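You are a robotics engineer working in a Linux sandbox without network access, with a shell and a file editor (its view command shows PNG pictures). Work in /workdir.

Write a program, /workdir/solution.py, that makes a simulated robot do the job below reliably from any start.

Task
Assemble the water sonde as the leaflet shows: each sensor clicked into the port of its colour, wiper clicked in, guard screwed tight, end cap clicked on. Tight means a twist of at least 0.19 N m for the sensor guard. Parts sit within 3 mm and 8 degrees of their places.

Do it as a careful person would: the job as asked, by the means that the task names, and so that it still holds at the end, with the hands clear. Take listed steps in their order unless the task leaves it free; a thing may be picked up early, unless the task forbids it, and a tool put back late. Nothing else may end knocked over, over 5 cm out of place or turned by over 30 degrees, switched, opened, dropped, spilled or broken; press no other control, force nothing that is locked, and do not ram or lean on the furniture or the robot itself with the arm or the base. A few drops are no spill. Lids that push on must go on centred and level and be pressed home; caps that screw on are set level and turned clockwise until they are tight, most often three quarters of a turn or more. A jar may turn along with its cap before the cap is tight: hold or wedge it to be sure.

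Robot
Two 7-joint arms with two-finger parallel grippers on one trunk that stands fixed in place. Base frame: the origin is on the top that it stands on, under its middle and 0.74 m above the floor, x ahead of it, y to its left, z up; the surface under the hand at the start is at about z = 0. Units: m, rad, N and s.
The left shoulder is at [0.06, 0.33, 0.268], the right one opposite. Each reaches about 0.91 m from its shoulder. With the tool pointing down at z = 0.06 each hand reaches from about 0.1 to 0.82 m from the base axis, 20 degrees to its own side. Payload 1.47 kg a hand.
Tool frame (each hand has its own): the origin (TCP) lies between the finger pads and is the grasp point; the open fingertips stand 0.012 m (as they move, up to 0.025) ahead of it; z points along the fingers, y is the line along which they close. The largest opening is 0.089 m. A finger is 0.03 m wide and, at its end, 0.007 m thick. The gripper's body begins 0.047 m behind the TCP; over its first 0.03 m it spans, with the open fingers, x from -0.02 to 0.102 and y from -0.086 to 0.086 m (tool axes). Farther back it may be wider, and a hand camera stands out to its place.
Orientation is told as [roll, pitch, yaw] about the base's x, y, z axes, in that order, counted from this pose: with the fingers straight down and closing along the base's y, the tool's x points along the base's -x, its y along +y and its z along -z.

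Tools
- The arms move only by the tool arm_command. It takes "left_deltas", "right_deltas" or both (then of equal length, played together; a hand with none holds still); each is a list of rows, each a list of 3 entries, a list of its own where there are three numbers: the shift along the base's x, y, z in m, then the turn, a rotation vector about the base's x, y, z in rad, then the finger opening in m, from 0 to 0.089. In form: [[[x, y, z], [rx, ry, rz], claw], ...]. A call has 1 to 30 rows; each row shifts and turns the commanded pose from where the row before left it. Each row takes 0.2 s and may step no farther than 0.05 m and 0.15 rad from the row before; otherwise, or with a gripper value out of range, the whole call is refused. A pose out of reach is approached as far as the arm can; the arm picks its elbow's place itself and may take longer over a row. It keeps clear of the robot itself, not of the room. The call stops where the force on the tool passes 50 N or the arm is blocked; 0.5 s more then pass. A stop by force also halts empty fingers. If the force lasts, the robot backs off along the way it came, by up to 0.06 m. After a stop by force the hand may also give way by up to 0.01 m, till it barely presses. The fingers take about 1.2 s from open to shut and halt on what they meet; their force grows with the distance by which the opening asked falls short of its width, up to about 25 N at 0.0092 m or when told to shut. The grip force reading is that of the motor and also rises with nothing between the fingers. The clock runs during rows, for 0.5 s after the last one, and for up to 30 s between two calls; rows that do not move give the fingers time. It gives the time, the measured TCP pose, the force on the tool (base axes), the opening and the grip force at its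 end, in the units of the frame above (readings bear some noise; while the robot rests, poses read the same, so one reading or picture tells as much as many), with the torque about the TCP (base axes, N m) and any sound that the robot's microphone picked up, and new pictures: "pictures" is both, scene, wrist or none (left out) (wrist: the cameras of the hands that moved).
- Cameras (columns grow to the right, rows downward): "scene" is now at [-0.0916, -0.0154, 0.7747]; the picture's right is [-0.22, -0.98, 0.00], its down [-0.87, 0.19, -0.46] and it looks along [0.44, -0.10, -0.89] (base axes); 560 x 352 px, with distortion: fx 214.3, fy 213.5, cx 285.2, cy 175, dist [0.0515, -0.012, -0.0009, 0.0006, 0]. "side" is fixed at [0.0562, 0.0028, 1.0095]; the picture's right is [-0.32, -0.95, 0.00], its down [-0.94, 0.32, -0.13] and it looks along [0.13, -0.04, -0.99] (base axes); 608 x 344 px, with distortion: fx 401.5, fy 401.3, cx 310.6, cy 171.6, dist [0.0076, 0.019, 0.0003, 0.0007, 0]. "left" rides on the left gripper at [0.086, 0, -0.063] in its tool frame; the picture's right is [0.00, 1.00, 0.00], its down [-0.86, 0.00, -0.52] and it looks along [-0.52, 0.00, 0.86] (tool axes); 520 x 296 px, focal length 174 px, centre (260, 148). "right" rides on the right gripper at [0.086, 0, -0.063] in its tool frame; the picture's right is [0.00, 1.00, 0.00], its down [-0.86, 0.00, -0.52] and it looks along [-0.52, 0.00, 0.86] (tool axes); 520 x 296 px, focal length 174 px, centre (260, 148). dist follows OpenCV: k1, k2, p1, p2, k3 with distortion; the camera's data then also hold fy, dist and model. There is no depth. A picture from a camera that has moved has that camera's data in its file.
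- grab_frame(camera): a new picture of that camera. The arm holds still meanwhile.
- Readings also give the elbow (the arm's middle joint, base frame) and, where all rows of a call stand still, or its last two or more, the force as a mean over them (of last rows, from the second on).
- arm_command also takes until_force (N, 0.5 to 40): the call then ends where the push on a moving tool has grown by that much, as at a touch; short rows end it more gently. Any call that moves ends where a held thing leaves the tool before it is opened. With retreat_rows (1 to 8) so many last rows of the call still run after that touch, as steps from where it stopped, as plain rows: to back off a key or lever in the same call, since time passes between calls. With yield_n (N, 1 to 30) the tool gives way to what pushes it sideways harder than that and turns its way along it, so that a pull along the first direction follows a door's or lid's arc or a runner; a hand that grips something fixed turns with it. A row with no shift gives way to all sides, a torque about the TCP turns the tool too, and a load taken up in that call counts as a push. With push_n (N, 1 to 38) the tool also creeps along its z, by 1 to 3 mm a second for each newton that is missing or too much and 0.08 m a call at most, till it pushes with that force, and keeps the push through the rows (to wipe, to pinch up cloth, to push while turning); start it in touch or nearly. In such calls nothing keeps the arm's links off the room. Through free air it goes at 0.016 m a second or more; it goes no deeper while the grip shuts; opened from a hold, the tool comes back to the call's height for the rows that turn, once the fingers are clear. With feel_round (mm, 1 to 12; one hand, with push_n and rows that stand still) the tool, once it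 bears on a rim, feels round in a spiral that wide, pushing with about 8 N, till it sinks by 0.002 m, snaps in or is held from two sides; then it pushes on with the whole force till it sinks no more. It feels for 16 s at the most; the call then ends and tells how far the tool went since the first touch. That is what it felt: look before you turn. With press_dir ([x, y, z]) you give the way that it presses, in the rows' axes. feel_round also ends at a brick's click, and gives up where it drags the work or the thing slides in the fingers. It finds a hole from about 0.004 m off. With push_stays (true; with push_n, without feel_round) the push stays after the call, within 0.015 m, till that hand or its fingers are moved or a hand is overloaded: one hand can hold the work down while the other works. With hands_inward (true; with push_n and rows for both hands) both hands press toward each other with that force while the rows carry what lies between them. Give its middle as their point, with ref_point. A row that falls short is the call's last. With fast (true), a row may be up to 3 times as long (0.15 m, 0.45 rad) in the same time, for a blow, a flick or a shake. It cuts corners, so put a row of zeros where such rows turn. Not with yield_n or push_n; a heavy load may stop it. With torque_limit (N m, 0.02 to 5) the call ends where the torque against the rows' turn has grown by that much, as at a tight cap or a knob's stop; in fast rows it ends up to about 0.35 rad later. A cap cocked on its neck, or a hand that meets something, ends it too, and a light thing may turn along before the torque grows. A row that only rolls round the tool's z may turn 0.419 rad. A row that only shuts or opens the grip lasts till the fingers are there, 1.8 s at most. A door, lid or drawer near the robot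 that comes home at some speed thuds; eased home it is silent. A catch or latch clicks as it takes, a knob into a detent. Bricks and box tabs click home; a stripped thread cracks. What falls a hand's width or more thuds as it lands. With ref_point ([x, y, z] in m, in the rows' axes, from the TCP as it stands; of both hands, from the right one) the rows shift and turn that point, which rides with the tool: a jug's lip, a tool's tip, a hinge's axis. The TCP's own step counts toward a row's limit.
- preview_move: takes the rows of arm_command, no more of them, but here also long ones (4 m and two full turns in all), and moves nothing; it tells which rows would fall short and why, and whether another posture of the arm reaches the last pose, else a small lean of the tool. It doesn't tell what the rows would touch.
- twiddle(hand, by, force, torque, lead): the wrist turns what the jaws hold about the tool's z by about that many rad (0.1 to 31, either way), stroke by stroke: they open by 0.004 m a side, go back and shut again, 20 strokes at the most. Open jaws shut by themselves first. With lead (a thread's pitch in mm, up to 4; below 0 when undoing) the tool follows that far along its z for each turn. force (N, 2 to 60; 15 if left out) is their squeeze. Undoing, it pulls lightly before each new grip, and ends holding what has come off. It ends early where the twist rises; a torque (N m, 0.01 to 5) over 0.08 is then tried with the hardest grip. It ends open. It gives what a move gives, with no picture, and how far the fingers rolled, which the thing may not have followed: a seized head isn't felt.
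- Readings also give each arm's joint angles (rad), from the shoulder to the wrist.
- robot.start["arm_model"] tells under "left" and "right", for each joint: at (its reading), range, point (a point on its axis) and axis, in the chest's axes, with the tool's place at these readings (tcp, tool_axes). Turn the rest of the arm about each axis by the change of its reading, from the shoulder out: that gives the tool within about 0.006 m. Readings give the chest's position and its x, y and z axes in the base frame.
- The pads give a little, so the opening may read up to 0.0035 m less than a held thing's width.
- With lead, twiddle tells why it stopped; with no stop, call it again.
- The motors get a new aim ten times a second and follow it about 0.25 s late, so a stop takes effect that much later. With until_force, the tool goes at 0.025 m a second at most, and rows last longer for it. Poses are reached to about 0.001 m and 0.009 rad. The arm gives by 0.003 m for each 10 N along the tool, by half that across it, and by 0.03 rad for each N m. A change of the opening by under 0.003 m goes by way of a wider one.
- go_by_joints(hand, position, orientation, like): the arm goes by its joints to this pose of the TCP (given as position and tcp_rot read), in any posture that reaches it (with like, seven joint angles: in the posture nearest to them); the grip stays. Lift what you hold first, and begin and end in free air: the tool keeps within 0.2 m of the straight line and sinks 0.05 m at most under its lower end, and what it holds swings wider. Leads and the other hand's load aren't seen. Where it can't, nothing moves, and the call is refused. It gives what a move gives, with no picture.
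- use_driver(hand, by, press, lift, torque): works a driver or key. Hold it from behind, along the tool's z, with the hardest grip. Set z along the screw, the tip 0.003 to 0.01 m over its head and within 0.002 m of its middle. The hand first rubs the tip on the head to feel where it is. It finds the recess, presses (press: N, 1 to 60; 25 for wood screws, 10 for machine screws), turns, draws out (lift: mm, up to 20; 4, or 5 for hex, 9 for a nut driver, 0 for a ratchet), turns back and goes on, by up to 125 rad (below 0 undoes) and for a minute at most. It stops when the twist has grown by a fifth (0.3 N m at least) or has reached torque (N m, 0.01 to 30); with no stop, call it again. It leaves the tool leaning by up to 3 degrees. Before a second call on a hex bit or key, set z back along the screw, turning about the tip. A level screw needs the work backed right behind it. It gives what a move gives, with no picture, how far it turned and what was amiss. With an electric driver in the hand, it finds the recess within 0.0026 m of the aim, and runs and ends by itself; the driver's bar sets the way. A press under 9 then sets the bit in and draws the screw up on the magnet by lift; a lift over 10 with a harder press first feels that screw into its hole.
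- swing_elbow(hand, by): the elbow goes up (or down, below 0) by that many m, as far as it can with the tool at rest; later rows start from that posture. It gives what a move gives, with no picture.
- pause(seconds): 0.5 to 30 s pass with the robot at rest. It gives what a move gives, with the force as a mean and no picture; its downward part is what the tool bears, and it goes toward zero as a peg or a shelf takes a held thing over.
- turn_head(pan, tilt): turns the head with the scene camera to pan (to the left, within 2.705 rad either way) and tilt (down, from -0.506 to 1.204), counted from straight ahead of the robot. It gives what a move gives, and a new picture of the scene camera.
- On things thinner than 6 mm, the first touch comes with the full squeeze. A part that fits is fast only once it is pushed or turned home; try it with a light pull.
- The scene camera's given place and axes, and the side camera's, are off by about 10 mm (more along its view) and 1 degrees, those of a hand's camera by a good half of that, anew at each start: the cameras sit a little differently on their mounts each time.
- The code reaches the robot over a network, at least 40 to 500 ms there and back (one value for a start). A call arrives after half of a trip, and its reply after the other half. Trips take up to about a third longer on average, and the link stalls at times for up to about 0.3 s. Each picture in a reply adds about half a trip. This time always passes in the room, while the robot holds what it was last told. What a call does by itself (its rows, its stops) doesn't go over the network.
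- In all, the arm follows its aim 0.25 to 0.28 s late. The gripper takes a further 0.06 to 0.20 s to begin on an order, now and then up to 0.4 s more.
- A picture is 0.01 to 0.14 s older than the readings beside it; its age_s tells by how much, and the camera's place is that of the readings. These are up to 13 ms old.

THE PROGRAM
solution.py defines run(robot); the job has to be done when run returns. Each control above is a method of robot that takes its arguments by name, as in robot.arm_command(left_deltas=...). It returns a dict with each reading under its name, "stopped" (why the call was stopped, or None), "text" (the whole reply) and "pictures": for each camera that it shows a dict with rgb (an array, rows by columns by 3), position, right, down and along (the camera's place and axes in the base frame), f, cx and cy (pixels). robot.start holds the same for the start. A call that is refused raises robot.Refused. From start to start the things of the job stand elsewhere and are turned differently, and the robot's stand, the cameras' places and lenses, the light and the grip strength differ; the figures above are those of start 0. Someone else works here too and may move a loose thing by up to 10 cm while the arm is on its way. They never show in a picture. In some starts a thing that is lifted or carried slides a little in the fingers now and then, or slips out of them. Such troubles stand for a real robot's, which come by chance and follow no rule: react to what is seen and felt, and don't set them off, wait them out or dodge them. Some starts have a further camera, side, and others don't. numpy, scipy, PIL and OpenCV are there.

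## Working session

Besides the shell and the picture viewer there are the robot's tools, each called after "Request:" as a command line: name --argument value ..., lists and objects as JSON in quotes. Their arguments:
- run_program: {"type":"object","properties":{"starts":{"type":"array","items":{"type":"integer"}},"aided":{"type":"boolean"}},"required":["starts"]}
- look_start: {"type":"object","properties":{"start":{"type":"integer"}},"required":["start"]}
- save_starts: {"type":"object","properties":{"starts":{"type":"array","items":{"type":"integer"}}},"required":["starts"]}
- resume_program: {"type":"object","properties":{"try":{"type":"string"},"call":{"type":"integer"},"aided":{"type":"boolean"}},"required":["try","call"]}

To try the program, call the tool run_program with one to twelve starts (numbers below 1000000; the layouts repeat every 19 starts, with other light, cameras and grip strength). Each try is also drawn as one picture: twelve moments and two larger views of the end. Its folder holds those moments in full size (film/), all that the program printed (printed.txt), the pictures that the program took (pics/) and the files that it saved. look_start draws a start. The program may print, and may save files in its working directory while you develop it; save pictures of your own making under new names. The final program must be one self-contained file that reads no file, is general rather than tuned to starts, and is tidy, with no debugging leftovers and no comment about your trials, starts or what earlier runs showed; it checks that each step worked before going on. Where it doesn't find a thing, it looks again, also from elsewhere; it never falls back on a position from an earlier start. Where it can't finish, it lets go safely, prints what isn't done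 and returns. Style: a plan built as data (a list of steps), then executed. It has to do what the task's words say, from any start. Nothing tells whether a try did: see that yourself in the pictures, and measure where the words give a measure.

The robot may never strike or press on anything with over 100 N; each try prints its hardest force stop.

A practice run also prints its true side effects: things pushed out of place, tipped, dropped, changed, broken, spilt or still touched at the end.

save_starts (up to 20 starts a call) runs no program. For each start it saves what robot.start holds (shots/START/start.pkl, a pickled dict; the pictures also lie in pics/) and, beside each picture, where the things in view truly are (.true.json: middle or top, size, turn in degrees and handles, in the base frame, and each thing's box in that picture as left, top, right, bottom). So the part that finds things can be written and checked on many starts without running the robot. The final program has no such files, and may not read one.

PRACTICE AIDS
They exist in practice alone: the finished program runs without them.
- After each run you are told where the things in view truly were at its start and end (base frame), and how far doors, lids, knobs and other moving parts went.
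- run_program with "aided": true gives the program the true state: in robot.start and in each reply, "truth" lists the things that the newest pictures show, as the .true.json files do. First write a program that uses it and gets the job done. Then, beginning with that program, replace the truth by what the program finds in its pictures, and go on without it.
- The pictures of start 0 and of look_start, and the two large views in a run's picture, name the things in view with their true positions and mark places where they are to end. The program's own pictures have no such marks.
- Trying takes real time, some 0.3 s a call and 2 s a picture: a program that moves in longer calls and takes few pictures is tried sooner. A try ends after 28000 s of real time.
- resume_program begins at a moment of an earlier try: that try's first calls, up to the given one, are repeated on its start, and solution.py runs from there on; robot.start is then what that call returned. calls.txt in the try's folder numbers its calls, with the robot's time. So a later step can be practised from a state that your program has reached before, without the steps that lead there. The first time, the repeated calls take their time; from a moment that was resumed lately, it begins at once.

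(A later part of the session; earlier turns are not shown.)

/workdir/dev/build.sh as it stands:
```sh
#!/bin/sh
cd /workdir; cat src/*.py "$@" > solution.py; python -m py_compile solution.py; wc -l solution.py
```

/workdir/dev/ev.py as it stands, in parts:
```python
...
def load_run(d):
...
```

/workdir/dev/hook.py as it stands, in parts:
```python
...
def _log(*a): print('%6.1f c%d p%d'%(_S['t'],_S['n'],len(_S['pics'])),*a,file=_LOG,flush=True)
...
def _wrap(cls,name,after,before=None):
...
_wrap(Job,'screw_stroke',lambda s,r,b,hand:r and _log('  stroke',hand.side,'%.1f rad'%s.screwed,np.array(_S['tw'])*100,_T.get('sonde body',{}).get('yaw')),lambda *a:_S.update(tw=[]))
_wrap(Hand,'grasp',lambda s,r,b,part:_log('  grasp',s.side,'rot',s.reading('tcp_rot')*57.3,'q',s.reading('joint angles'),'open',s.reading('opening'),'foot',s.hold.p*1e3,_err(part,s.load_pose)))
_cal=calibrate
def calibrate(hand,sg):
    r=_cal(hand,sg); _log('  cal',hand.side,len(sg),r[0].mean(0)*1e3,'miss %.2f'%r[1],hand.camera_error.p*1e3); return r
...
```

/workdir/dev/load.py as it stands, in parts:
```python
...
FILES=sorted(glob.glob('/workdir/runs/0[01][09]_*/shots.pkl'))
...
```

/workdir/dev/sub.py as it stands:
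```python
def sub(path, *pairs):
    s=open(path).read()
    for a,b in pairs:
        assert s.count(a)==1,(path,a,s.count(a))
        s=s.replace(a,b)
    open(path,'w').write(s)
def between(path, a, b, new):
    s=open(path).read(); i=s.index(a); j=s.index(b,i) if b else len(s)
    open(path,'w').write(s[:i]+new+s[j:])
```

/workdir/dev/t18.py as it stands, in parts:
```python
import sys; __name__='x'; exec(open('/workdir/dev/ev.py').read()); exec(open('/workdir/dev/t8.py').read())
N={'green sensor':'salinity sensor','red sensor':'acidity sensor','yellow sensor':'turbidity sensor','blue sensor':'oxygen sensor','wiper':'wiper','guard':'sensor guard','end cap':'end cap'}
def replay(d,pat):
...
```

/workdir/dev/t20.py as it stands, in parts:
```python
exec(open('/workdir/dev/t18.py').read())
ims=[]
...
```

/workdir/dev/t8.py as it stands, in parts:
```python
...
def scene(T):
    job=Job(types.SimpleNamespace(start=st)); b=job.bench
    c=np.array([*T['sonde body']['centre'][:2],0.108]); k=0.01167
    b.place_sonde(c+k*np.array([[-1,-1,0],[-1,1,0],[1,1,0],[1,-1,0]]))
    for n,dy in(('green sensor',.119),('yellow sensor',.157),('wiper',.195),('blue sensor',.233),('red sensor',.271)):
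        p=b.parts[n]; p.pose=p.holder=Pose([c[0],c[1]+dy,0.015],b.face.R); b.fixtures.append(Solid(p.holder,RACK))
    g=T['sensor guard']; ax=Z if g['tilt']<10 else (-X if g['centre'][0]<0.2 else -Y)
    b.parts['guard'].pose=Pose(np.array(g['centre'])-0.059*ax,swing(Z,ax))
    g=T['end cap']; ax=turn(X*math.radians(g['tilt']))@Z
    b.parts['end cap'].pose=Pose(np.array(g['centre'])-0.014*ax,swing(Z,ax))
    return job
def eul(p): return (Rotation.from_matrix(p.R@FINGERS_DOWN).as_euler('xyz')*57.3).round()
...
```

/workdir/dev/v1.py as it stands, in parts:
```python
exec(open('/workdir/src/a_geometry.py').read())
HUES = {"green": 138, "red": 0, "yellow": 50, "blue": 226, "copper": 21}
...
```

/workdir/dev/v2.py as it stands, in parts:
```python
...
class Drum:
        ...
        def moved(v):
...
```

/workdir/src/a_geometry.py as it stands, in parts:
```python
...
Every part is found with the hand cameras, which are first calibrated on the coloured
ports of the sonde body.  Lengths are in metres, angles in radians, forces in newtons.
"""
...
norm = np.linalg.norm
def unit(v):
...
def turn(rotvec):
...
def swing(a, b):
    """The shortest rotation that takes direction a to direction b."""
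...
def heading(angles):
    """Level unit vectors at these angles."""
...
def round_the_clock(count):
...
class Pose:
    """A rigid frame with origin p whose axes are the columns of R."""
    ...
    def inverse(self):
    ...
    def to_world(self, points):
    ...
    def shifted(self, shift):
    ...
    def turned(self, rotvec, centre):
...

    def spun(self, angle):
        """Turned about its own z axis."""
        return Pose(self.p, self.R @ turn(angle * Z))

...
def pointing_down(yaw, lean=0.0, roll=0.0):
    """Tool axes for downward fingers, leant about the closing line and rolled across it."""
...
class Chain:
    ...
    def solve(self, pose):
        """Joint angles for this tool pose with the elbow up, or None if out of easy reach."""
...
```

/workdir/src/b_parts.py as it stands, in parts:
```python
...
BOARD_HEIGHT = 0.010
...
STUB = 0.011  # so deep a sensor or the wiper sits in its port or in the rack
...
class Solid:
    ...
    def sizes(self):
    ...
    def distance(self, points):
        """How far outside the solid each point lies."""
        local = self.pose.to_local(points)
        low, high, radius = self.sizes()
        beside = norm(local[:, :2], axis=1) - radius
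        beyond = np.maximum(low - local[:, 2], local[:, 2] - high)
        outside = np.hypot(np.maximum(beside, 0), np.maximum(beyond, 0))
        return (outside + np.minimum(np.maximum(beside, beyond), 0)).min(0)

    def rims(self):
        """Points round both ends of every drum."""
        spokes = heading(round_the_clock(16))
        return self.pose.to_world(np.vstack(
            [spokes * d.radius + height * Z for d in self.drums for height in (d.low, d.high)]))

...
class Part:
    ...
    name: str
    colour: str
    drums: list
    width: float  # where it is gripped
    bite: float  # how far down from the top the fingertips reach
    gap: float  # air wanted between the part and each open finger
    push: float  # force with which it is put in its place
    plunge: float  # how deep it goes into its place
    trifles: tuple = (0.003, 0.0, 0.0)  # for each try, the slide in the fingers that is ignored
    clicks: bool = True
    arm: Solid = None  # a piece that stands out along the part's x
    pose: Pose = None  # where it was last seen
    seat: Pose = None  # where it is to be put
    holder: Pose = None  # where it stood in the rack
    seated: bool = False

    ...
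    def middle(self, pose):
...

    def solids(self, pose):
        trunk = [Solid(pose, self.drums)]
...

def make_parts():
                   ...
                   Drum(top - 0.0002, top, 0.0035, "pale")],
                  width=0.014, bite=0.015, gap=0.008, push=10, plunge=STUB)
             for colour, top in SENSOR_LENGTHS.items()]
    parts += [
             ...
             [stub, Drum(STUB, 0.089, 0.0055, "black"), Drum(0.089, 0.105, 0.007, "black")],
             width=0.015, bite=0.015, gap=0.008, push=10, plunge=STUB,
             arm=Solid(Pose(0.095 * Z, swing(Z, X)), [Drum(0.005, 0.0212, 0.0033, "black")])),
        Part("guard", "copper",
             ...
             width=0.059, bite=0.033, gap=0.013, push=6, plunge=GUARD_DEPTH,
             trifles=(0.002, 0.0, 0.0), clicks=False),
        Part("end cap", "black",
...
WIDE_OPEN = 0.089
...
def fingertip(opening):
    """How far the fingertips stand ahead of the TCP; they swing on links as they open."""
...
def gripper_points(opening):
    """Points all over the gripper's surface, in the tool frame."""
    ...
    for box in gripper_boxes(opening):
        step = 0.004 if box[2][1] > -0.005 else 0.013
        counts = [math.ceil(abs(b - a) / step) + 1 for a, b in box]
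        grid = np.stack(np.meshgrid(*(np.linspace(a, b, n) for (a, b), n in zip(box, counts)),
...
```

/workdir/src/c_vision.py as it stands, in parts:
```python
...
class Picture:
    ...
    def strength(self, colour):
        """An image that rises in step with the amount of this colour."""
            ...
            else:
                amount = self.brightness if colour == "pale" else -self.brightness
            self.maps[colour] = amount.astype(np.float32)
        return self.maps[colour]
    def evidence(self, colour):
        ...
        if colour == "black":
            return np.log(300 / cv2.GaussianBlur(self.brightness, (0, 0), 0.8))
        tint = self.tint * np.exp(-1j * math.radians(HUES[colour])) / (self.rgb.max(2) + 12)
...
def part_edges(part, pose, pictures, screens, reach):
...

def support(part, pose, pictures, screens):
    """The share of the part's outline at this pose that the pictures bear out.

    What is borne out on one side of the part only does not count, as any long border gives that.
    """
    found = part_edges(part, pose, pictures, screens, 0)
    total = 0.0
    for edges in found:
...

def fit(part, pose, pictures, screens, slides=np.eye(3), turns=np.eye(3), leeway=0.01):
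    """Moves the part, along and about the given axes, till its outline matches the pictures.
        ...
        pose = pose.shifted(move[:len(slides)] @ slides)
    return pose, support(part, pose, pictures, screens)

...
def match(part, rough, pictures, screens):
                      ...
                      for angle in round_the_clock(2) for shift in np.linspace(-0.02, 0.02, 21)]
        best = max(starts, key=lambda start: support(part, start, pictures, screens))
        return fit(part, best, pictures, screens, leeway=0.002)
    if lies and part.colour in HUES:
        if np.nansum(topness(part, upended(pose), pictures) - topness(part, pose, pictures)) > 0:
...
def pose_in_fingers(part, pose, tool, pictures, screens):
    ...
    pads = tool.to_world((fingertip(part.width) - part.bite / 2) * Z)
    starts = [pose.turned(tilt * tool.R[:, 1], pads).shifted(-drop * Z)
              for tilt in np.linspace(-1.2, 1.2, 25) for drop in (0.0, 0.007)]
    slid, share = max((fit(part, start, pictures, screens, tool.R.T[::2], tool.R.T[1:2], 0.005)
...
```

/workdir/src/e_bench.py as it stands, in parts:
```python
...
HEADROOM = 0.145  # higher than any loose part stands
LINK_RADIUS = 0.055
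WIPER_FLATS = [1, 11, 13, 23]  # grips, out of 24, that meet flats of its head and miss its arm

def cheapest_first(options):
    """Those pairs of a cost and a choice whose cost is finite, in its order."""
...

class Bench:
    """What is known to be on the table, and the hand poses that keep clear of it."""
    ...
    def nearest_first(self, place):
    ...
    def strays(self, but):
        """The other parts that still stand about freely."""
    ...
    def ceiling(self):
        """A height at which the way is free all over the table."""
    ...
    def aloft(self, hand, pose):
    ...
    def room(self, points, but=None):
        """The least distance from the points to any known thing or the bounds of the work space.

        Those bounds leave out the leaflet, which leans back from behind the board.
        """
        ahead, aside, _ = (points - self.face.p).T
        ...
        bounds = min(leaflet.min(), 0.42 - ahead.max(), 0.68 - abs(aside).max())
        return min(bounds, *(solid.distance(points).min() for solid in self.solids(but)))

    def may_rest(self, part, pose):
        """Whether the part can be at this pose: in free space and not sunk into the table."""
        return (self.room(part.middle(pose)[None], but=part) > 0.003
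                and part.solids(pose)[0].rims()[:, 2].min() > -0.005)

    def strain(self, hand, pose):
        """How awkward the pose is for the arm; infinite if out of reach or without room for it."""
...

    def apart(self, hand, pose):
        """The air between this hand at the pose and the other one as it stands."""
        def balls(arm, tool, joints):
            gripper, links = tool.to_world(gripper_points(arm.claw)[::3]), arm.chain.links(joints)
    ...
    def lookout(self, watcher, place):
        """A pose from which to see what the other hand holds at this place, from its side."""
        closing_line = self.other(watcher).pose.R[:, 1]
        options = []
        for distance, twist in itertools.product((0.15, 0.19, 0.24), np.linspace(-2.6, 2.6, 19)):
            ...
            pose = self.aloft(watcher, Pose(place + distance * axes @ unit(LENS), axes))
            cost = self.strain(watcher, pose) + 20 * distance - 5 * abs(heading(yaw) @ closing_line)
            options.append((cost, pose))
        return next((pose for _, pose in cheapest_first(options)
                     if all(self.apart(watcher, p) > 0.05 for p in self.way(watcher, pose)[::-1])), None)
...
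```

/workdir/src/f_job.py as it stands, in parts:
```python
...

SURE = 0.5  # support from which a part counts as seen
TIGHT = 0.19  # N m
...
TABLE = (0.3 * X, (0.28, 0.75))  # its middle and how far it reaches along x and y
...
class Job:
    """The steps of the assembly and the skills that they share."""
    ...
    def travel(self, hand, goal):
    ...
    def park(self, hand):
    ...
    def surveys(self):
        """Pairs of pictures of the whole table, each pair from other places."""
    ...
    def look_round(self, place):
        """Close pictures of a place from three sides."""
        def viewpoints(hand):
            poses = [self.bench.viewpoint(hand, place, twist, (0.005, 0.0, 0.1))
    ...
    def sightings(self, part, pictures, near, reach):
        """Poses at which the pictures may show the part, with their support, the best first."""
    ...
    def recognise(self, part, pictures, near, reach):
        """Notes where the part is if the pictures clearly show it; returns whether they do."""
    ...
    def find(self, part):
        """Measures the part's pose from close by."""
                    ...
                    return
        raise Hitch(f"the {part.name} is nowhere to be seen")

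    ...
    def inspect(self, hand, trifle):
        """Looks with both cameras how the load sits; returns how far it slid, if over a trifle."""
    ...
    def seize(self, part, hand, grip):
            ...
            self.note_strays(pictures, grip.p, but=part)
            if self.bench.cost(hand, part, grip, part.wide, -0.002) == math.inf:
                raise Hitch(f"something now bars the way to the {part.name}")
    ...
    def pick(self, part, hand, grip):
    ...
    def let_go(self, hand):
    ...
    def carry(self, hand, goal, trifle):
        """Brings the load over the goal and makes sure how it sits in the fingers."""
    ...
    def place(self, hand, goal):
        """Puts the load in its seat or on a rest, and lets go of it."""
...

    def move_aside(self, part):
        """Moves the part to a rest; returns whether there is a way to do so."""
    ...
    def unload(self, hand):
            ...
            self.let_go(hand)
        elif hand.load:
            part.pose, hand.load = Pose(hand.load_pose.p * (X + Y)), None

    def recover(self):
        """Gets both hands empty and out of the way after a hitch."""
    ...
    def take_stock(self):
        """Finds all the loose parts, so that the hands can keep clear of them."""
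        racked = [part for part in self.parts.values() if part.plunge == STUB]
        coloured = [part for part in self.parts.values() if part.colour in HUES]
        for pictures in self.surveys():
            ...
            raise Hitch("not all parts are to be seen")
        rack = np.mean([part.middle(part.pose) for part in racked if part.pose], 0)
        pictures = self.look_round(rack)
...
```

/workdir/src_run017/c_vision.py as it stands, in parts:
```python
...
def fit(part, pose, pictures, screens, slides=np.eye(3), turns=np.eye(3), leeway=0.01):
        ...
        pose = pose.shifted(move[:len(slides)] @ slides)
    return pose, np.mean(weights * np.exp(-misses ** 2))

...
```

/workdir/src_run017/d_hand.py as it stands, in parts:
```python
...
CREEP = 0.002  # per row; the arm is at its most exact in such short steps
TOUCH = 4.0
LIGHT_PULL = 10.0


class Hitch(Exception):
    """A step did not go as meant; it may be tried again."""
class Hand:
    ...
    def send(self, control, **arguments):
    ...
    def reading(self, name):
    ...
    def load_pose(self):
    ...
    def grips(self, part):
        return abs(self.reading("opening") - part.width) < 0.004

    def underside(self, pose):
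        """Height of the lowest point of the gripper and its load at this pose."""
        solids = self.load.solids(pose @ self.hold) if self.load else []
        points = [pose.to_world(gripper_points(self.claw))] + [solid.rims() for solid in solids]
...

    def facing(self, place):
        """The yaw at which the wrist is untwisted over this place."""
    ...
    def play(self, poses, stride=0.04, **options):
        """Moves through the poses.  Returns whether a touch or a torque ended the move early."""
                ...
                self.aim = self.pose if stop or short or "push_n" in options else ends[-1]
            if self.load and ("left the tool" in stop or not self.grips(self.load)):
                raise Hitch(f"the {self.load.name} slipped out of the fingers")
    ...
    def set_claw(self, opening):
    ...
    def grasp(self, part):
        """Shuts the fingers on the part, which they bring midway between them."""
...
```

```bash
cd /workdir; python - <<'E'
exec(open('dev/sub.py').read())
between('src/c_vision.py','def support(','def fit(','''def support(part, pose, pictures, screens):
    """The share of the part's outline at this pose that the pictures bear out."""
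    found = part_edges(part, pose, pictures, screens, 0)
    return np.concatenate([e.weights * np.exp(-e.offsets ** 2) for e in found] or [[0]]).mean()


''')
sub('src/c_vision.py',('''    return pose, support(part, pose, pictures, screens)''','''    return pose, np.mean(weights * np.exp(-misses ** 2))'''))
E
cat > dev/t21.py <<'E'
exec(open('/workdir/dev/t18.py').read())
G=[];B=[];ims=[]
for job,part,pics,t,c,vis,b in replay('runs/018_start308',sys.argv[1]):
    if len(pics)<3: continue
    P,events,_=load_run('runs/018_start308'); ev=[e for e in events if e[0]=='see' and e[5]==b][0]
    for p,q in job.sightings(part,pics,ev[2],0.16)[:3]:
        if q<0.4: continue
        head=replace(part,drums=part.drums[-1:]); h=support(head,p,pics,job.bench.solids(but=part)); e=norm(part.middle(p)+0.0075*p.R[:,0]-c)
        (G if e<0.02 else B).append('%.0f/%.0f/z%.0f'%(q*100,h*100,part.solids(p)[0].rims()[:,2].min()*1e3)+('(%.0f)'%(e*1e3) if e<.02 else ''))
print('good',*G);print('bad',*B)
E
export OMP_NUM_THREADS=1; python dev/t21.py 'wiper p([6-9].|10.)$' & python dev/t21.py 'wiper p(1[1-9].)$'; wait
```

```text
good 85/65/z11(2) 67/39/z11(11) 76/67/z10(2) 59/39/z-2(10) 74/68/z10(1) 77/69/z10(1) 75/66/z9(1) 72/56/z7(1) 74/62/z8(1) 75/67/z10(1) 56/34/z-3(11)
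bad 44/0/z3 42/19/z17 46/21/z5
good 80/55/z12(4) 79/55/z8(2) 77/64/z9(1) 77/64/z9(1) 52/41/z8(16) 51/46/z1(12) 51/44/z9(7) 65/59/z9(1) 63/56/z5(11) 67/52/z5(4)
bad 48/35/z-1 42/19/z3 42/43/z2 59/0/z10 59/38/z4 44/42/z1 42/23/z3 42/31/z12 54/42/z-4 51/29/z-1 46/34/z2 51/41/z-1 47/35/z-0 52/39/z7 51/28/z-1 55/39/z6 52/34/z-3 49/36/z1 44/34/z4 43/19/z-3
```

```bash
cd /workdir; python - <<'E'
exec(open('dev/sub.py').read())
# ---- vision
sub('src/c_vision.py',('''        best = max(starts, key=lambda start: support(part, start, pictures, screens))
        return fit(part, best, pictures, screens, leeway=0.002)
''','''        head = replace(part, drums=part.drums[-1:])
        best = max(starts, key=lambda start: support(head, start, pictures, screens))
        pose, share = fit(part, best, pictures, screens, leeway=0.002)
        return pose, (share + support(head, pose, pictures, screens)) / 2 if lies else share
'''),
('''self.brightness if colour == "pale" else -self.brightness
''','''self.brightness if colour == "pale" else -self.brightness - abs(self.tint)
'''),
("np.log(300 / cv2.GaussianBlur(self.brightness, (0, 0), 0.8))","np.log(-400 / cv2.GaussianBlur(self.strength(colour), (0, 0), 0.8))"),
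('''    starts = [pose.turned(tilt * tool.R[:, 1], pads).shifted(-drop * Z)
''','''    closing_line = tool.R[:, 1]
    starts = [pose.turned(tilt * closing_line, pads).shifted(drop * (closing_line[2] * closing_line - Z))
'''))
# ---- geometry, parts
sub('src/a_geometry.py',('''    def spun(self''','''    def backed(self, distance):
        """Drawn back along its own z axis."""
        return self.shifted(-distance * self.axis)

    def spun(self'''))
sub('src/b_parts.py',('''        beside = norm(local[:, :2], axis=1) - radius
        beyond = np.maximum(low - local[:, 2], local[:, 2] - high)
''','''        beside = norm(local[..., :2], axis=-1) - radius
        beyond = np.maximum(low - local[..., 2], local[..., 2] - high)
'''),
('''    def rims(self):''','''    def clearance(self, points):
        """The least distance from the solid of points that rise straight up from where they are."""
        low, high, _ = self.sizes()
        flat = self.pose.axis * (X + Y)
        abreast = np.clip((points - self.pose.p) @ flat / max(flat @ flat, 1e-9), low, high)
        rise = np.maximum(self.pose.p[2] + abreast * self.pose.axis[2] - points[:, 2], 0)
        return self.distance(points + rise[..., None] * Z).min()

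    def rims(self):'''),
('''    trifles: tuple = (0.003''','''    waists: tuple = ()  # heights at which it may be gripped when it lies, the best first
    trifles: tuple = (0.003'''),
('''                  width=0.014, bite=0.015, gap=0.008, push=10, plunge=STUB)
''','''                  width=0.014, bite=0.015, gap=0.008, push=10, plunge=STUB,
                  waists=(top - 0.044, 0.012, top - 0.025, top - 0.005))
'''),
('''             width=0.015, bite=0.015, gap=0.008, push=10, plunge=STUB,
''','''             width=0.015, bite=0.015, gap=0.008, push=10, plunge=STUB, waists=(0.058, 0.04, 0.07),
'''),
('''             trifles=(0.002, 0.0, 0.0), clicks=False)''','''             waists=(0.057,), trifles=(0.002, 0.0, 0.0), clicks=False)'''),
("        step = 0.004 if box[2][1] > -0.005 else 0.013\n","        step = 0.004 if box[2][1] > -0.005 else 0.007 if box[2][1] > -0.04 else 0.013\n"))
# ---- hand
sub('src/d_hand.py',('''        return abs(self.reading("opening") - part.width) < 0.004
''','''        return 0.6 * part.width < self.reading("opening") < part.width + 0.004

    @property
    def empty(self):
        """Whether the fingers have shut on nothing."""
        return self.reading("opening") < 0.003
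'''),
('''("left the tool" in stop or not self.grips(self.load))''','''("left the tool" in stop or self.empty)'''),
('''    def facing(self''','''    def balls(self, pose, joints, opening):
        """Centres and radii of balls that make up the gripper and the forearm."""
        gripper, links = pose.to_world(gripper_points(opening)), self.chain.links(joints)
        return np.vstack([gripper, links]), np.repeat([0, LINK_RADIUS], [len(gripper), len(links)])

    def facing(self'''),
('''LIGHT_PULL = 10.0
''','''LIGHT_PULL = 10.0
LINK_RADIUS = 0.055
'''))
# ---- bench
sub('src/e_bench.py',('''LINK_RADIUS = 0.055
''','''RUN_UP = 0.07  # a hand comes to a hand-over, or leaves it, this far along its fingers
'''),
("*(solid.distance(points).min() for solid in self.solids(but)))","*(solid.clearance(points) for solid in self.solids(but)))"),
('''        """The least distance from the points to any known thing or the bounds of the work space.

        Those bounds leave out the leaflet, which leans back from behind the board.
''','''        """The clearance of the points from all known things and the bounds of the work space.

        Those bounds leave out the leaflet, which leans back from behind the board.
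'''),
('''        """Whether the part can be at this pose: in free space and not sunk into the table."""
        return (self.room(part.middle(pose)[None], but=part) > 0.003
                and part.solids(pose)[0].rims()[:, 2].min() > -0.005)
''','''        """Whether the part can be at this pose: in its seat or a free place, and over the table."""
        free = self.room(part.middle(pose)[None], but=part) > 0.003
        return (free or norm(pose.p - part.seat.p) < part.plunge + 0.003) and part.bottom(pose) > -0.005
'''))
sub('src/b_parts.py',('''    def solids(self, pose):''','''    def bottom(self, pose):
        """The height of its lowest point."""
        return min(solid.rims()[:, 2].min() for solid in self.solids(pose))

    def solids(self, pose):'''))
between('src/d_hand.py','''        solids = self.load.solids(pose @ self.hold)''','''    def balls''','''        lowest = pose.to_world(gripper_points(self.claw))[:, 2].min()
        return min(lowest, self.load.bottom(pose @ self.hold)) if self.load else lowest

''')
between('src/e_bench.py','    def apart(','    def viewpoint','''    def apart(self, hand, poses, opening, others_pose=None):
        """The air between the hand at each pose and the other one, which holds a part."""
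        other = self.other(hand)
        joints = other.chain.solve(others_pose) if others_pose else other.reading("joint angles")
        theirs, their_radii = other.balls(others_pose or other.pose, joints, other.load.wide)
        for pose in poses:
            if (joints := hand.chain.solve(pose)) is None:
                yield 0.0
            else:
                mine, my_radii = hand.balls(pose, joints, opening)
                yield (cdist(mine, theirs) - my_radii[:, None] - their_radii).min()

''')
between('src/e_bench.py','''        return next((pose for _, pose in cheapest_first(options)''',None,'''        for _, pose in cheapest_first(options):
            if all(air > 0.05 for air in self.apart(watcher, self.way(watcher, pose)[::-1], WIDE_OPEN)):
                return pose
        return None

    def top_grips(self, part, pose, lean):
        """Tool poses all round the top of the part at this pose, leant by so much from its axis."""
        past = min(0.015, 0.75 * part.width / 2)
        pivot = pose.to_world((part.length - part.bite + past) * Z)
        frame = pose.R if part.arm else swing(Z, pose.axis) @ self.face.R
        spins = round_the_clock(24)
        return [pinch(part, pivot, frame @ pointing_down(spin, lean), past, pose.axis, past)
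                for spin in (spins[WIPER_FLATS] if part.arm else spins)]

    def cost(self, hand, part, tool, opening, needed):
        """How hard it is to bring the gripper down to this pose and open it so far."""
        points = tool.to_world(np.vstack([gripper_points(part.width), gripper_points(opening)]))
        room = self.room(points, but=part)
        if room < needed or points[:, 2].min() < 0 or tool.axis[2] > 0.3:
            return math.inf
        over = tool.shifted(max(0.0, self.ceiling() + part.length - tool.p[2]) * Z)
        cramped = math.exp(-room / 0.003) + 0.3 * math.exp(-room / 0.012)
        return self.strain(hand, tool) + self.strain(hand, over) + 8 * cramped

    def placing(self, hand, part, hold, goal):
        """The best tool pose that has the held part at the goal, and its cost."""
        back = hold.inverse()
        spins = round_the_clock(24) if goal.axis[2] > 0.7 else round_the_clock(4)[1::2]
        spins = spins - math.atan2(back.R[1, 1], back.R[0, 1])
        tools = [goal.spun(spin) @ back for spin in ([0] if part.arm and goal is part.seat else spins)]
        costs = [self.cost(hand, part, tool, part.loose, 0.0005) for tool in tools]
        return tools[np.argmin(costs)], min(costs)

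    def transfer(self, part, goal):
        """The hand and the grip with which a standing part can be brought to the goal, or None."""
        for size, hand in itertools.product((0.0, 0.2, 0.4, 0.6), self.nearest_first(part.pose.p)):
            options = []
            for lean in {size, -size}:
                grips = [(self.cost(hand, part, grip, part.wide, 0.002), grip)
                         for grip in self.top_grips(part, part.pose, lean)]
                for cost, grip in cheapest_first(grips)[:2 if part.arm else 1]:
                    cost += self.placing(hand, part, grip.inverse() @ part.pose, goal)[1]
                    options.append((cost, grip))
            for _, grip in cheapest_first(options):
                return hand, grip
        return None

    def side_grip(self, part):
        """The hand and the grip with which a lying part can be picked up, or None."""
        axis = part.pose.axis
        across = unit(np.cross(Z, axis))
        frame = np.column_stack([axis, across, np.cross(axis, across)])
        for waist, lean in itertools.product(part.waists, (0.0, -0.3, 0.3, -0.55, 0.55, -0.8, 0.8)):
            pivot = part.pose.to_world(waist * Z)
            grips = [pinch(part, pivot, turn(lean * across) @ frame @ pointing_down(spin),
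                           min(0.019, part.width / 2), Z, pivot[2] - part.bottom(part.pose) - 0.001)
                     for spin in round_the_clock(2)]
            for _, choice in cheapest_first((self.cost(hand, part, grip, part.wide, 0.001), (hand, grip))
                                            for hand in self.hands for grip in grips):
                return choice
        return None

    def offers(self, giver):
        """Poses at which a hand holds out its load with the top leaning toward the other hand."""
        part = giver.load
        for aside, veer in itertools.product((0.0, -0.1, 0.1), np.linspace(-1, 1, 5)):
            axis = turn(veer * Z) @ unit(Z - 0.8 * giver.outward)
            top = np.array([0.38, aside, self.ceiling() + part.length])
            load = Pose(top, swing(Z, axis)).backed(part.length)
            tools = [load.spun(spin) @ giver.hold.inverse() for spin in round_the_clock(16)]
            for _, tool in cheapest_first((self.cost(giver, part, tool, part.wide, 0.02), tool)
                                          for tool in tools)[:2]:
                yield tool

    def meeting(self, giver, offers):
        """The best of these offers with the other hand's grip on the load's top, or None."""
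        part, taker = giver.load, self.other(giver)
        options = []
        for offer in offers:
            cost = self.strain(giver, offer) + self.strain(giver, offer.backed(RUN_UP))
            options += [(cost + 2 * self.strain(taker, grip), (offer, grip))
                        for grip in self.top_grips(part, offer @ giver.hold, 0.0)]
        for _, (offer, grip) in cheapest_first(options):
            way = [grip.backed(distance) for distance in np.linspace(0, RUN_UP, 8)]
            way += self.way(taker, way[-1])[::-1]
            if all(air > 0.008 for air in self.apart(taker, way, part.wide, offer)):
                return offer, grip
        return None

    def spots(self, part):
        """Places on the board at which to set the part down, with their room, the nearest first."""
        spots = [self.face.p * (X + Y) + np.array([ahead, aside, BOARD_HEIGHT])
                 for ahead in (0.11, 0.02) for aside in (-0.17, -0.24, 0.17, 0.24)]
        return [(spot, self.room(spot[None], but=part))
                for spot in sorted(spots, key=lambda spot: norm(spot - part.pose.p))]

    def rests(self, part):
        """Poses at which to set the part down: the upright ones, then the lying ones."""
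        spots = [spot for spot, room in self.spots(part) if room > 0.07]
        upright = [part.holder] if part.holder else [Pose(spot) for spot in spots]
        return upright + [Pose(spot + part.radius * Z, swing(Z, axis)).backed(part.length / 2)
                          for spot in spots for axis in (X, -X) if part.waists]
''')
sub('src/e_bench.py',('''class Bench:''','''def pinch(part, pivot, axes, past, up, depth):
    """The tool pose with the fingertips so far past the pivot, yet at most so deep below it."""
    tool = Pose(pivot, axes).backed(fingertip(part.width) - past)
    deepest = ((pivot - tool.to_world(gripper_points(part.width))) @ up).max()
    return tool.shifted(max(0.0, deepest - depth) * up)


class Bench:'''))
# ---- job
sub('src/f_job.py',("SURE = 0.5 ","SURE = 0.55 "),
('''        raise Hitch(f"the {part.name} is nowhere to be seen")''','''        part.pose = None
        raise Hitch(f"the {part.name} is nowhere to be seen")'''),
("part.wide, -0.002) == math.inf","part.wide, 0.0005) == math.inf"))
between('src/f_job.py','    def move_aside','    def recover','''    def hand_over(self, giver):
        """Passes a load that is held by its side to the other hand; returns whether there is a way."""
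        part, taker = giver.load, self.bench.other(giver)
        for _ in range(3):
            if not (meeting := self.bench.meeting(giver, self.bench.offers(giver))):
                return False
            self.travel(giver, meeting[0])
            self.inspect(giver, 0.0)
            if meeting := self.bench.meeting(giver, [giver.pose]):
                break
        else:
            return False
        part.pose, grip, taker.claw = giver.load_pose, meeting[1], part.wide
        self.travel(taker, grip.backed(RUN_UP))
        try:
            if taker.play([grip], 2 * CREEP, until_force=TOUCH):
                raise Hitch(f"the fingers met the {part.name} as they came to take it over")
            taker.grasp(part)
            giver.load = None
            giver.set_claw(part.wide)
        finally:
            idle = giver if taker.load else taker
            idle.play([idle.aim.backed(RUN_UP)], 0.008)
        self.park(giver)
        return True

    def unload(self, hand):
        """Sets the load on a rest, or failing that lowers it till it touches the board."""
        part = hand.load
        rests = (rest for rest in self.bench.rests(part)
                 if self.bench.placing(hand, part, hand.hold, rest)[1] < math.inf)
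        for rest in itertools.islice(rests, 3):
            with contextlib.suppress(Hitch):
                return self.place(hand, rest)
        spot = max(self.bench.spots(part), key=lambda spot: spot[1] + spot[0] @ hand.outward / 10)[0]
        tool = Pose(spot, pointing_down(hand.facing(spot)))
        self.travel(hand, self.bench.aloft(hand, tool))
        hand.play([tool], 0.005, until_force=TOUCH)
        self.let_go(hand)

    def move_aside(self, part):
        """Moves the part to a rest; returns whether there is a way to do so."""
        if part.stands:
            choices = (self.bench.transfer(part, rest) for rest in self.bench.rests(part)[:4])
        else:
            choices = [self.bench.side_grip(part)]
        for hand, grip in filter(None, choices):
            self.pick(part, hand, grip)
            self.unload(hand)
            return True
        return False

    def make_room(self, part):
        """Moves away what stands close to the part; returns whether anything was moved."""
        for stray in self.bench.strays(but=part):
            if stray.pose and norm((stray.middle(stray.pose) - part.middle(part.pose))[:2]) < 0.105:
                self.find(stray)
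                if self.move_aside(stray):
                    return True
        return False

    def fetch(self, part):
        """Takes the part in a grip with which it can be put in its seat; returns the hand."""
        for _ in range(4):
            self.find(part)
            choice = self.bench.transfer(part, part.seat) if part.stands else self.bench.side_grip(part)
            if choice:
                hand, grip = choice
                self.pick(part, hand, grip)
                if part.stands:
                    return hand
                if self.hand_over(hand):
                    self.carry(self.bench.other(hand), part.seat, 0.0)
                    return self.bench.other(hand)
                self.unload(hand)
            elif not (self.make_room(part) or self.move_aside(part)):
                break
        raise Hitch(f"the {part.name} lies where no hand can grip it well")

    def write_off(self, hand):
        """Notes that the load has fallen: into its seat if it was over that, else onto the table."""
        part, under = hand.load, hand.load_pose.p * (X + Y)
        part.pose = part.seat if norm((under - part.seat.p)[:2]) < 0.01 else Pose(under)
        hand.load = None

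''')
sub('src/f_job.py',('''            if hand.load:
                self.unload(hand)
            self.park(hand)
''','''            hand.send(self.robot.pause, seconds=1.5)
            if hand.load and hand.empty:
                self.write_off(hand)
            if hand.load:
                self.unload(hand)
            self.park(hand)
'''))
between('src/f_job.py','''        coloured = [part for part''','''        rack = np.mean''','''        plain_to_see = [part for part in self.parts.values() if not part.arm]
        for pictures in self.surveys():
            for part in plain_to_see:
                if not part.pose:
                    self.recognise(part, pictures, *TABLE)
            if all(part.pose for part in plain_to_see):
                break
        for part in plain_to_see:
            if not (part.pose and part in racked):
                self.find(part)
''')
E
cat > dev/t22.py <<'E'
import sys; __name__='x'; exec(open('/workdir/dev/t8.py').read())
# random lying poses: is there a side grip, and a meeting?
rng=np.random.default_rng(int(sys.argv[1])); T=pickle.load(open(FILES[1],'rb'))[0]['scene']['truth']
def setup(bx,by,name):
    T['sonde body']['centre']=[bx,by,0]; T['sensor guard']['centre']=[bx+0.05,by-0.25,0.069]; T['end cap']['centre']=[bx+.15,by-0.15,0.024]
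    job=scene(T); b=job.bench
    for h in job.hands: h.aim=h.home
    for p in b.parts.values():
        if p.name==name: return job,b,p
        p.pose=p.seat; p.seated=True
if sys.argv[0].endswith('t22.py'):
  for i in range(int(sys.argv[3])):
    bx,by=rng.choice([.252,.302]),rng.choice([-.095,-.045,.005,.055,.105]); name=rng.choice(sys.argv[2].split(','))
    job,b,p=setup(bx,by,name)
    while True:
        c=np.array([bx+rng.uniform(-.15,.17),by+(rng.uniform(-.45,.3) if name=='guard' else rng.uniform(0,.33)),0.01+p.radius]); ax=heading(rng.uniform(0,6.28))
        p.pose=Pose(c,np.column_stack([np.cross(Z,ax),Z,ax])).backed(p.length/2)
        if b.room(np.linspace(p.pose.p,p.top(p.pose),9),but=p)>p.radius: break
    t=time.time(); ch=b.side_grip(p); out='%s b%s c%s a%.0f'%(name[:3],(np.r_[bx,by]*100).round(),(c[:2]*100).round(),math.degrees(math.atan2(ax[1],ax[0])))
    if ch:
        h,g=ch; h.load=p; h.hold=g.inverse()@p.pose; m=b.meeting(h,b.offers(h))
        out+=' %s %s'%(h.side[0],eul(g))+(' q7 %.1f %.1f'%(h.chain.solve(m[0])[6],b.other(h).chain.solve(m[1])[6]) if m else ' NOMEET')
    else: out+=' NOGRIP %.0f'%(1e3*b.room(p.middle(p.pose)[None],but=p))
    print(out.replace('. ',' ').replace('.]',']').replace('  ',' '),'%.0fs'%(time.time()-t),flush=True)
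E
export OMP_NUM_THREADS=1; python dev/t22.py 1 guard 16 > /tmp/a & python dev/t22.py 2 'green sensor,blue sensor,wiper' 16; wait; cat /tmp/a
```

```text
gre b[30 -4] c[41 -1] a-144 r [  0  0 -144] q7 0.9 -0.1 6s
wip b[25 10] c[16 12] a99 NOGRIP 22 1s
gre b[25 6] c[15 20] a-119 NOGRIP 84 1s
blu b[30 10] c[35 42] a-114 l [  0  0 -114] q7 0.8 -0.1 6s
gre b[25 -4] c[35 6] a-27 l [ 0  0 153] q7 1.8 -0.1 6s
blu b[25 -4] c[17 25] a-115 l [  0 -46 -115] q7 0.1 -0.1 5s
blu b[25 10] c[38 25] a-39 l [ 0  0 141] q7 1.5 0.1 7s
blu b[30 0] c[42 17] a-111 l [ 0 0 69] q7 1.5 0.1 6s
wip b[30 -4] c[38 11] a-37 l [ 0  0 143] NOMEET 6s
wip b[30 -4] c[28 28] a-147 l [  0 -17 -147] q7 0.8 0.6 4s
wip b[25 6] c[16 11] a65 r [  0 -32 -115] NOMEET 9s
blu b[25 6] c[14 6] a-60 l [ 0 -46 120] NOMEET 25s
gre b[ 25 -10] c[40 15] a-153 l [  0  0 -153] q7 0.9 -0.1 5s
blu b[25 10] c[32 29] a15 l [  0  0 -165] q7 1.5 0.1 5s
blu b[30 -4] c[40 -4] a107 l [ 0  0 107] q7 0.8 -0.1 6s
gre b[30 0] c[42 4] a21 l [  0  0 -159] q7 1.8 -0.1 6s
gua b[25 0] c[ 41 -34] a-19 r [ 0  0 161] q7 0.8 0.6 10s
gua b[25 -4] c[ 28 -47] a-89 r [ 0 0 91] q7 0.8 0.6 8s
gua b[30 0] c[ 30 -34] a145 r [ 0 -17 145] q7 0.8 -0.0 5s
gua b[30 -4] c[19 -3] a-81 NOGRIP 46 0s
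gua b[25 6] c[ 40 -37] a-170 r [  0  0 -170] q7 0.8 0.0 6s
gua b[30 0] c[ 34 -25] a-58 r [ 0  0 122] q7 0.8 0.6 6s
gua b[30 0] c[41 7] a-77 l [ 0  0 103] q7 0.8 0.6 6s
gua b[ 30 -10] c[ 41 -40] a29 r [  0  0 -151] q7 0.8 0.6 6s
gua b[25 10] c[38 31] a170 l [ 0  0 170] q7 0.8 0.0 6s
gua b[30 -4] c[15 -1] a-101 NOGRIP 50 0s
gua b[25 10] c[ 19 -18] a-130 r [  0 -17 -130] q7 0.8 -0.0 6s
gua b[30 10] c[ 46 -23] a174 r [ 0  0 174] q7 0.8 0.0 6s
gua b[25 10] c[39 15] a88 l [ 0 0 88] q7 0.8 0.0 6s
gua b[30 6] c[ 42 -27] a135 r [ 0  0 135] q7 0.8 0.0 6s
gua b[30 -4] c[ 37 -36] a143 r [ 0  0 143] q7 0.8 0.0 6s
gua b[ 30 -10] c[ 24 -23] a38 NOGRIP 81 0s
```

```bash
cd /workdir; python - <<'E'
exec(open('dev/sub.py').read())
between('src/e_bench.py','    def side_grip(','    def offers','''    def side_grips(self, part):
        """Hands and grips with which a lying part can be picked up, the best first."""
        axis = part.pose.axis
        across = unit(np.cross(Z, axis))
        frame = np.column_stack([axis, across, np.cross(axis, across)])
        rolls = np.array([0, -1, 1]) * part.radius / (part.wide + 0.015)
        for roll, waist, lean in itertools.product(rolls, part.waists, SIDE_LEANS):
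            pivot = part.pose.to_world(waist * Z)
            axes = turn(roll * axis) @ turn(lean * across) @ frame
            grips = [pinch(part, pivot, axes @ pointing_down(spin), min(0.019, part.radius),
                           Z, pivot[2] - part.bottom(part.pose) - 0.001) for spin in round_the_clock(2)]
            for _, choice in cheapest_first((self.cost(hand, part, grip, part.wide, 0.001), (hand, grip))
                                            for hand in self.hands for grip in grips):
                yield choice

    def side_grip(self, part):
        """One of the best side grips, if possible one that allows a hand-over, or None."""
        choices = list(itertools.islice(self.side_grips(part), 4))
        for hand, grip in choices:
            if self.meeting(hand, part, grip.inverse() @ part.pose):
                return hand, grip
        return choices[0] if choices else None

''')
between('src/e_bench.py','    def offers','    def spots','''    def offers(self, giver, part, hold):
        """Poses at which a hand holds out the part with its top leaning toward the other hand."""
        for aside, veer in itertools.product((0.0, -0.1, 0.1), np.linspace(-1, 1, 5)):
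            axis = turn(veer * Z) @ unit(Z - 0.8 * giver.outward)
            top = np.array([0.38, aside, self.ceiling() + part.length])
            load = Pose(top, swing(Z, axis)).backed(part.length)
            tools = [load.spun(spin) @ hold.inverse() for spin in round_the_clock(16)]
            for _, tool in cheapest_first((self.cost(giver, part, tool, part.wide, 0.02), tool)
                                          for tool in tools)[:2]:
                yield tool

    def meeting(self, giver, part, hold, offers=None):
        """Poses of both hands at which the other one grips the top of the held part, or None."""
        taker, options = self.other(giver), []
        for offer in offers or self.offers(giver, part, hold):
            cost = self.strain(giver, offer) + self.strain(giver, offer.backed(RUN_UP))
            options += [(cost + 2 * self.strain(taker, grip), (offer, grip))
                        for grip in self.top_grips(part, offer @ hold, 0.0)]
        for _, (offer, grip) in cheapest_first(options):
            way = [grip.backed(distance) for distance in np.linspace(0, RUN_UP, 8)]
            giving = giver.balls(offer, part.wide)
            if (taker.keeps_off(giving, 0.008, way, part.wide)
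                    and taker.keeps_off(giving, 0.02, self.way(taker, way[-1]), part.wide)):
                return offer, grip
        return None

''')
between('src/e_bench.py','    def apart(','    def viewpoint','')
sub('src/e_bench.py',('''        closing_line = self.other(watcher).pose.R[:, 1]
''','''        holder = self.other(watcher)
        holding = holder.balls(holder.pose, holder.load.width, holder.reading("joint angles"))
'''),("5 * abs(heading(yaw) @ closing_line)","5 * abs(heading(yaw) @ holder.pose.R[:, 1])"),
('''        for _, pose in cheapest_first(options):
            if all(air > 0.05 for air in self.apart(watcher, self.way(watcher, pose)[::-1], WIDE_OPEN)):
                return pose
        return None
''','''        return next((pose for _, pose in cheapest_first(options)
                     if watcher.keeps_off(holding, 0.05, self.way(watcher, pose)[::-1], WIDE_OPEN)), None)
'''),
("tool.to_world(gripper_points(part.width))) @ up)","tool.to_world(gripper_sweep(part.width, part.wide))) @ up)"),
("np.vstack([gripper_points(part.width), gripper_points(opening)])","gripper_sweep(part.width, opening)"),
("for axis in (X, -X) if","for axis in (Y, -Y) if"),
("WIPER_FLATS =","SIDE_LEANS = (0.0, -0.3, 0.3, -0.55, 0.55, -0.8, 0.8)  # of the tool toward a lying part's top\nWIPER_FLATS ="))
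between('src/d_hand.py','    def balls(','    def facing','''    def balls(self, pose, opening, joints=None):
        """Centres and radii of balls that make up the gripper and the forearm, or None."""
        if joints is None and (joints := self.chain.solve(pose)) is None:
            return None
        gripper, links = pose.to_world(gripper_points(opening)), self.chain.links(joints)
        return np.vstack([gripper, links]), np.repeat([0, LINK_RADIUS], [len(gripper), len(links)])

    def keeps_off(self, others, air, poses, opening):
        """Whether it reaches all these poses and there leaves so much air to the other arm's balls."""
        return all(mine and (cdist(mine[0], others[0]) - mine[1][:, None] - others[1]).min() > air
                   for mine in (self.balls(pose, opening) for pose in poses))

''')
open('src/b_parts.py','a').write('''

def gripper_sweep(*openings):
    return np.vstack([gripper_points(opening) for opening in openings])
''')
sub('src/f_job.py',("self.bench.meeting(giver, self.bench.offers(giver))","self.bench.meeting(giver, part, giver.hold)"),
("self.bench.meeting(giver, [giver.pose])","self.bench.meeting(giver, part, giver.hold, [giver.pose])"),
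("choices = [self.bench.side_grip(part)]","choices = self.bench.side_grips(part)"))
sub('dev/t22.py',("b.meeting(h,b.offers(h))","b.meeting(h,p,h.hold)"),("' q7 %.1f %.1f'%(h.chain.solve(m[0])[6],b.other(h).chain.solve(m[1])[6])","' ok'"))
E
export OMP_NUM_THREADS=1; python dev/t22.py 1 guard 30 > /tmp/a & python dev/t22.py 2 'green sensor,blue sensor,wiper' 30 > /tmp/b; wait; cat /tmp/a /tmp/b | grep -v ok; cat /tmp/a /tmp/b | grep -c ok; python dev/t8.py | cut -c1-330
```

```text
Still running in the background as job /tmp/bash_jobs.1000/e8e042a7ddc0 (pid 5120).
```

```bash
cd /tmp/bash_jobs.1000/e8e042a7ddc0; cat stdout stderr
```

```text
gua b[30 -4] c[19 -3] a-81 r [-23 -43 116] NOMEET 46s
gua b[30 -4] c[15 -1] a-101 NOGRIP 50 1s
gua b[ 30 -10] c[ 24 -23] a38 NOGRIP 81 1s
gua b[25 6] c[16 35] a88 NOGRIP 41 1s
gua b[25 10] c[ 22 -26] a73 r [  0 -32 -107] NOMEET 108s
wip b[25 10] c[16 12] a99 NOGRIP 22 2s
gre b[25 6] c[15 20] a-119 NOGRIP 84 3s
wip b[25 6] c[16 11] a65 r [  0 -32 -115] NOMEET 40s
blu b[25 6] c[14 6] a-60 l [ 0 -46 120] NOMEET 116s
51
009_start3 |gr l0 [ 105]>[ 120] 1s |re l0 [ 105]>[ 90] 1s |ye l0 [ 90]>[ 180] 1s |bl l0 [ 105]>[ 90] 1s |wi l0 [ 105]>[ 105] 0s |guard NONE |en r0 [ -165]>[ -135] 1s
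010_start0 |gr l0 [ 90]>[ 105] 1s |re l0 [ 105]>[ 90] 1s |ye l0 [ 90]>[ 180] 1s |bl l0 [ 105]>[ 90] 1s |wi l0 [ 105]>[ 105] 0s |gu r0 [ -165]>[ -90] 2s |en r0 [ 0 -23 150]>[ 0 -23 -135] 4s
010_start10 |gr l0 [ 90]>[ 120] 2s |re l0 [ 105]>[ 90] 1s |ye l0 [ 90]>[ 180] 1s |bl l0 [ 105]>[ 90] 1s |wi l0 [ 105]>[ 105] 0s |guard NONE |en r0 [ 180]>[ -135] 1s
010_start11 |gr l0 [ 90]>[ 105] 1s |re l0 [ 105]>[ 90] 1s |ye l0 [ 90]>[ 180] 1s |bl l0 [ 105]>[ 90] 1s |wi l0 [ 105]>[ 105] 0s |gu r0 [ -165]>[ -90] 1s |en r0 [-10 -27 123]>[ 0 -11 -135] 3s
010_start26 |gr l0 [ 105]>[ 120] 1s |re l0 [ 0 -11 105]>[ 0 -11 90] 2s |ye l0 [ 90]>[ 180] 1s |bl l0 [ 0 -11 90]>[ 0 -11 90] 2s |wi l0 [ 105]>[ 105] 0s |gu r0 [ -165]>[ -90] 1s |en r0 [ 0 -23 -150]>[ 0 -23 -120] 3s
010_start33 |gr l0 [ 105]>[ 120] 1s |re l0 [ 105]>[ 90] 1s |ye l0 [ 90]>[ 180] 1s |bl l0 [ 105]>[ 90] 1s |wi l0 [ 105]>[ 105] 0s |gu r0 [ 180]>[ -90] 1s |en r0 [ -20 -22 -172]>[ 0 -23 -135] 4s
010_start4 |gr l0 [ 165]>[ 120] 1s |re l0 [ 0 -11 -120]>[ 0 -11 90] 2s |yellow sensor NONE |bl l0 [ 0 -11 -120]>[ 0 -11 90] 2s |wi l0 [ 105]>[ 105] 0s |gu l0 [ 0 -11 180]>[ 0 -11 105] 3s |en r0 [-19 -26 173]>[ 0 -23 -120] 4s
010_start8 |gr l0 [ 105]>[ 135] 1s |re l0 [ 105]>[ 90] 1s |yellow sensor NONE |bl l0 [ 105]>[ 90] 1s |wi l0 [ 105]>[ 105] 0s |gu l0 [ 0 -11 165]>[ 0 -11 105] 3s |en r0 [ -150]>[ -120] 1s
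010_start9 |gr l0 [ 105]>[ 135] 1s |re l0 [ 105]>[ 90] 1s |ye l0 [ 90]>[ 180] 1s |bl l0 [ 105]>[ 90] 1s |wi l0 [ 105]>[ 105] 0s |gu r0 [ -135]>[ -90] 1s |en r0 [ -18 -11 -144]>[ 0 -23 -120] 3s
```

```bash
cd /workdir; python - <<'E'
exec(open('dev/sub.py').read())
sub('dev/hook.py',("_cal=calibrate\n","""_wrap(Job,'hand_over',lambda s,r,b,h:_log('  HANDOVER',h.side,r))
_wrap(Job,'unload',lambda s,r,b,h:_log('  UNLOADED',h.side))
_cal=calibrate
"""),("'foot',s.hold.p*1e3,","'foot',s.hold.p*1e3,'F',s.reading('force'),"))
E
dev/build.sh dev/hook.py
```

```text
1750 solution.py
```

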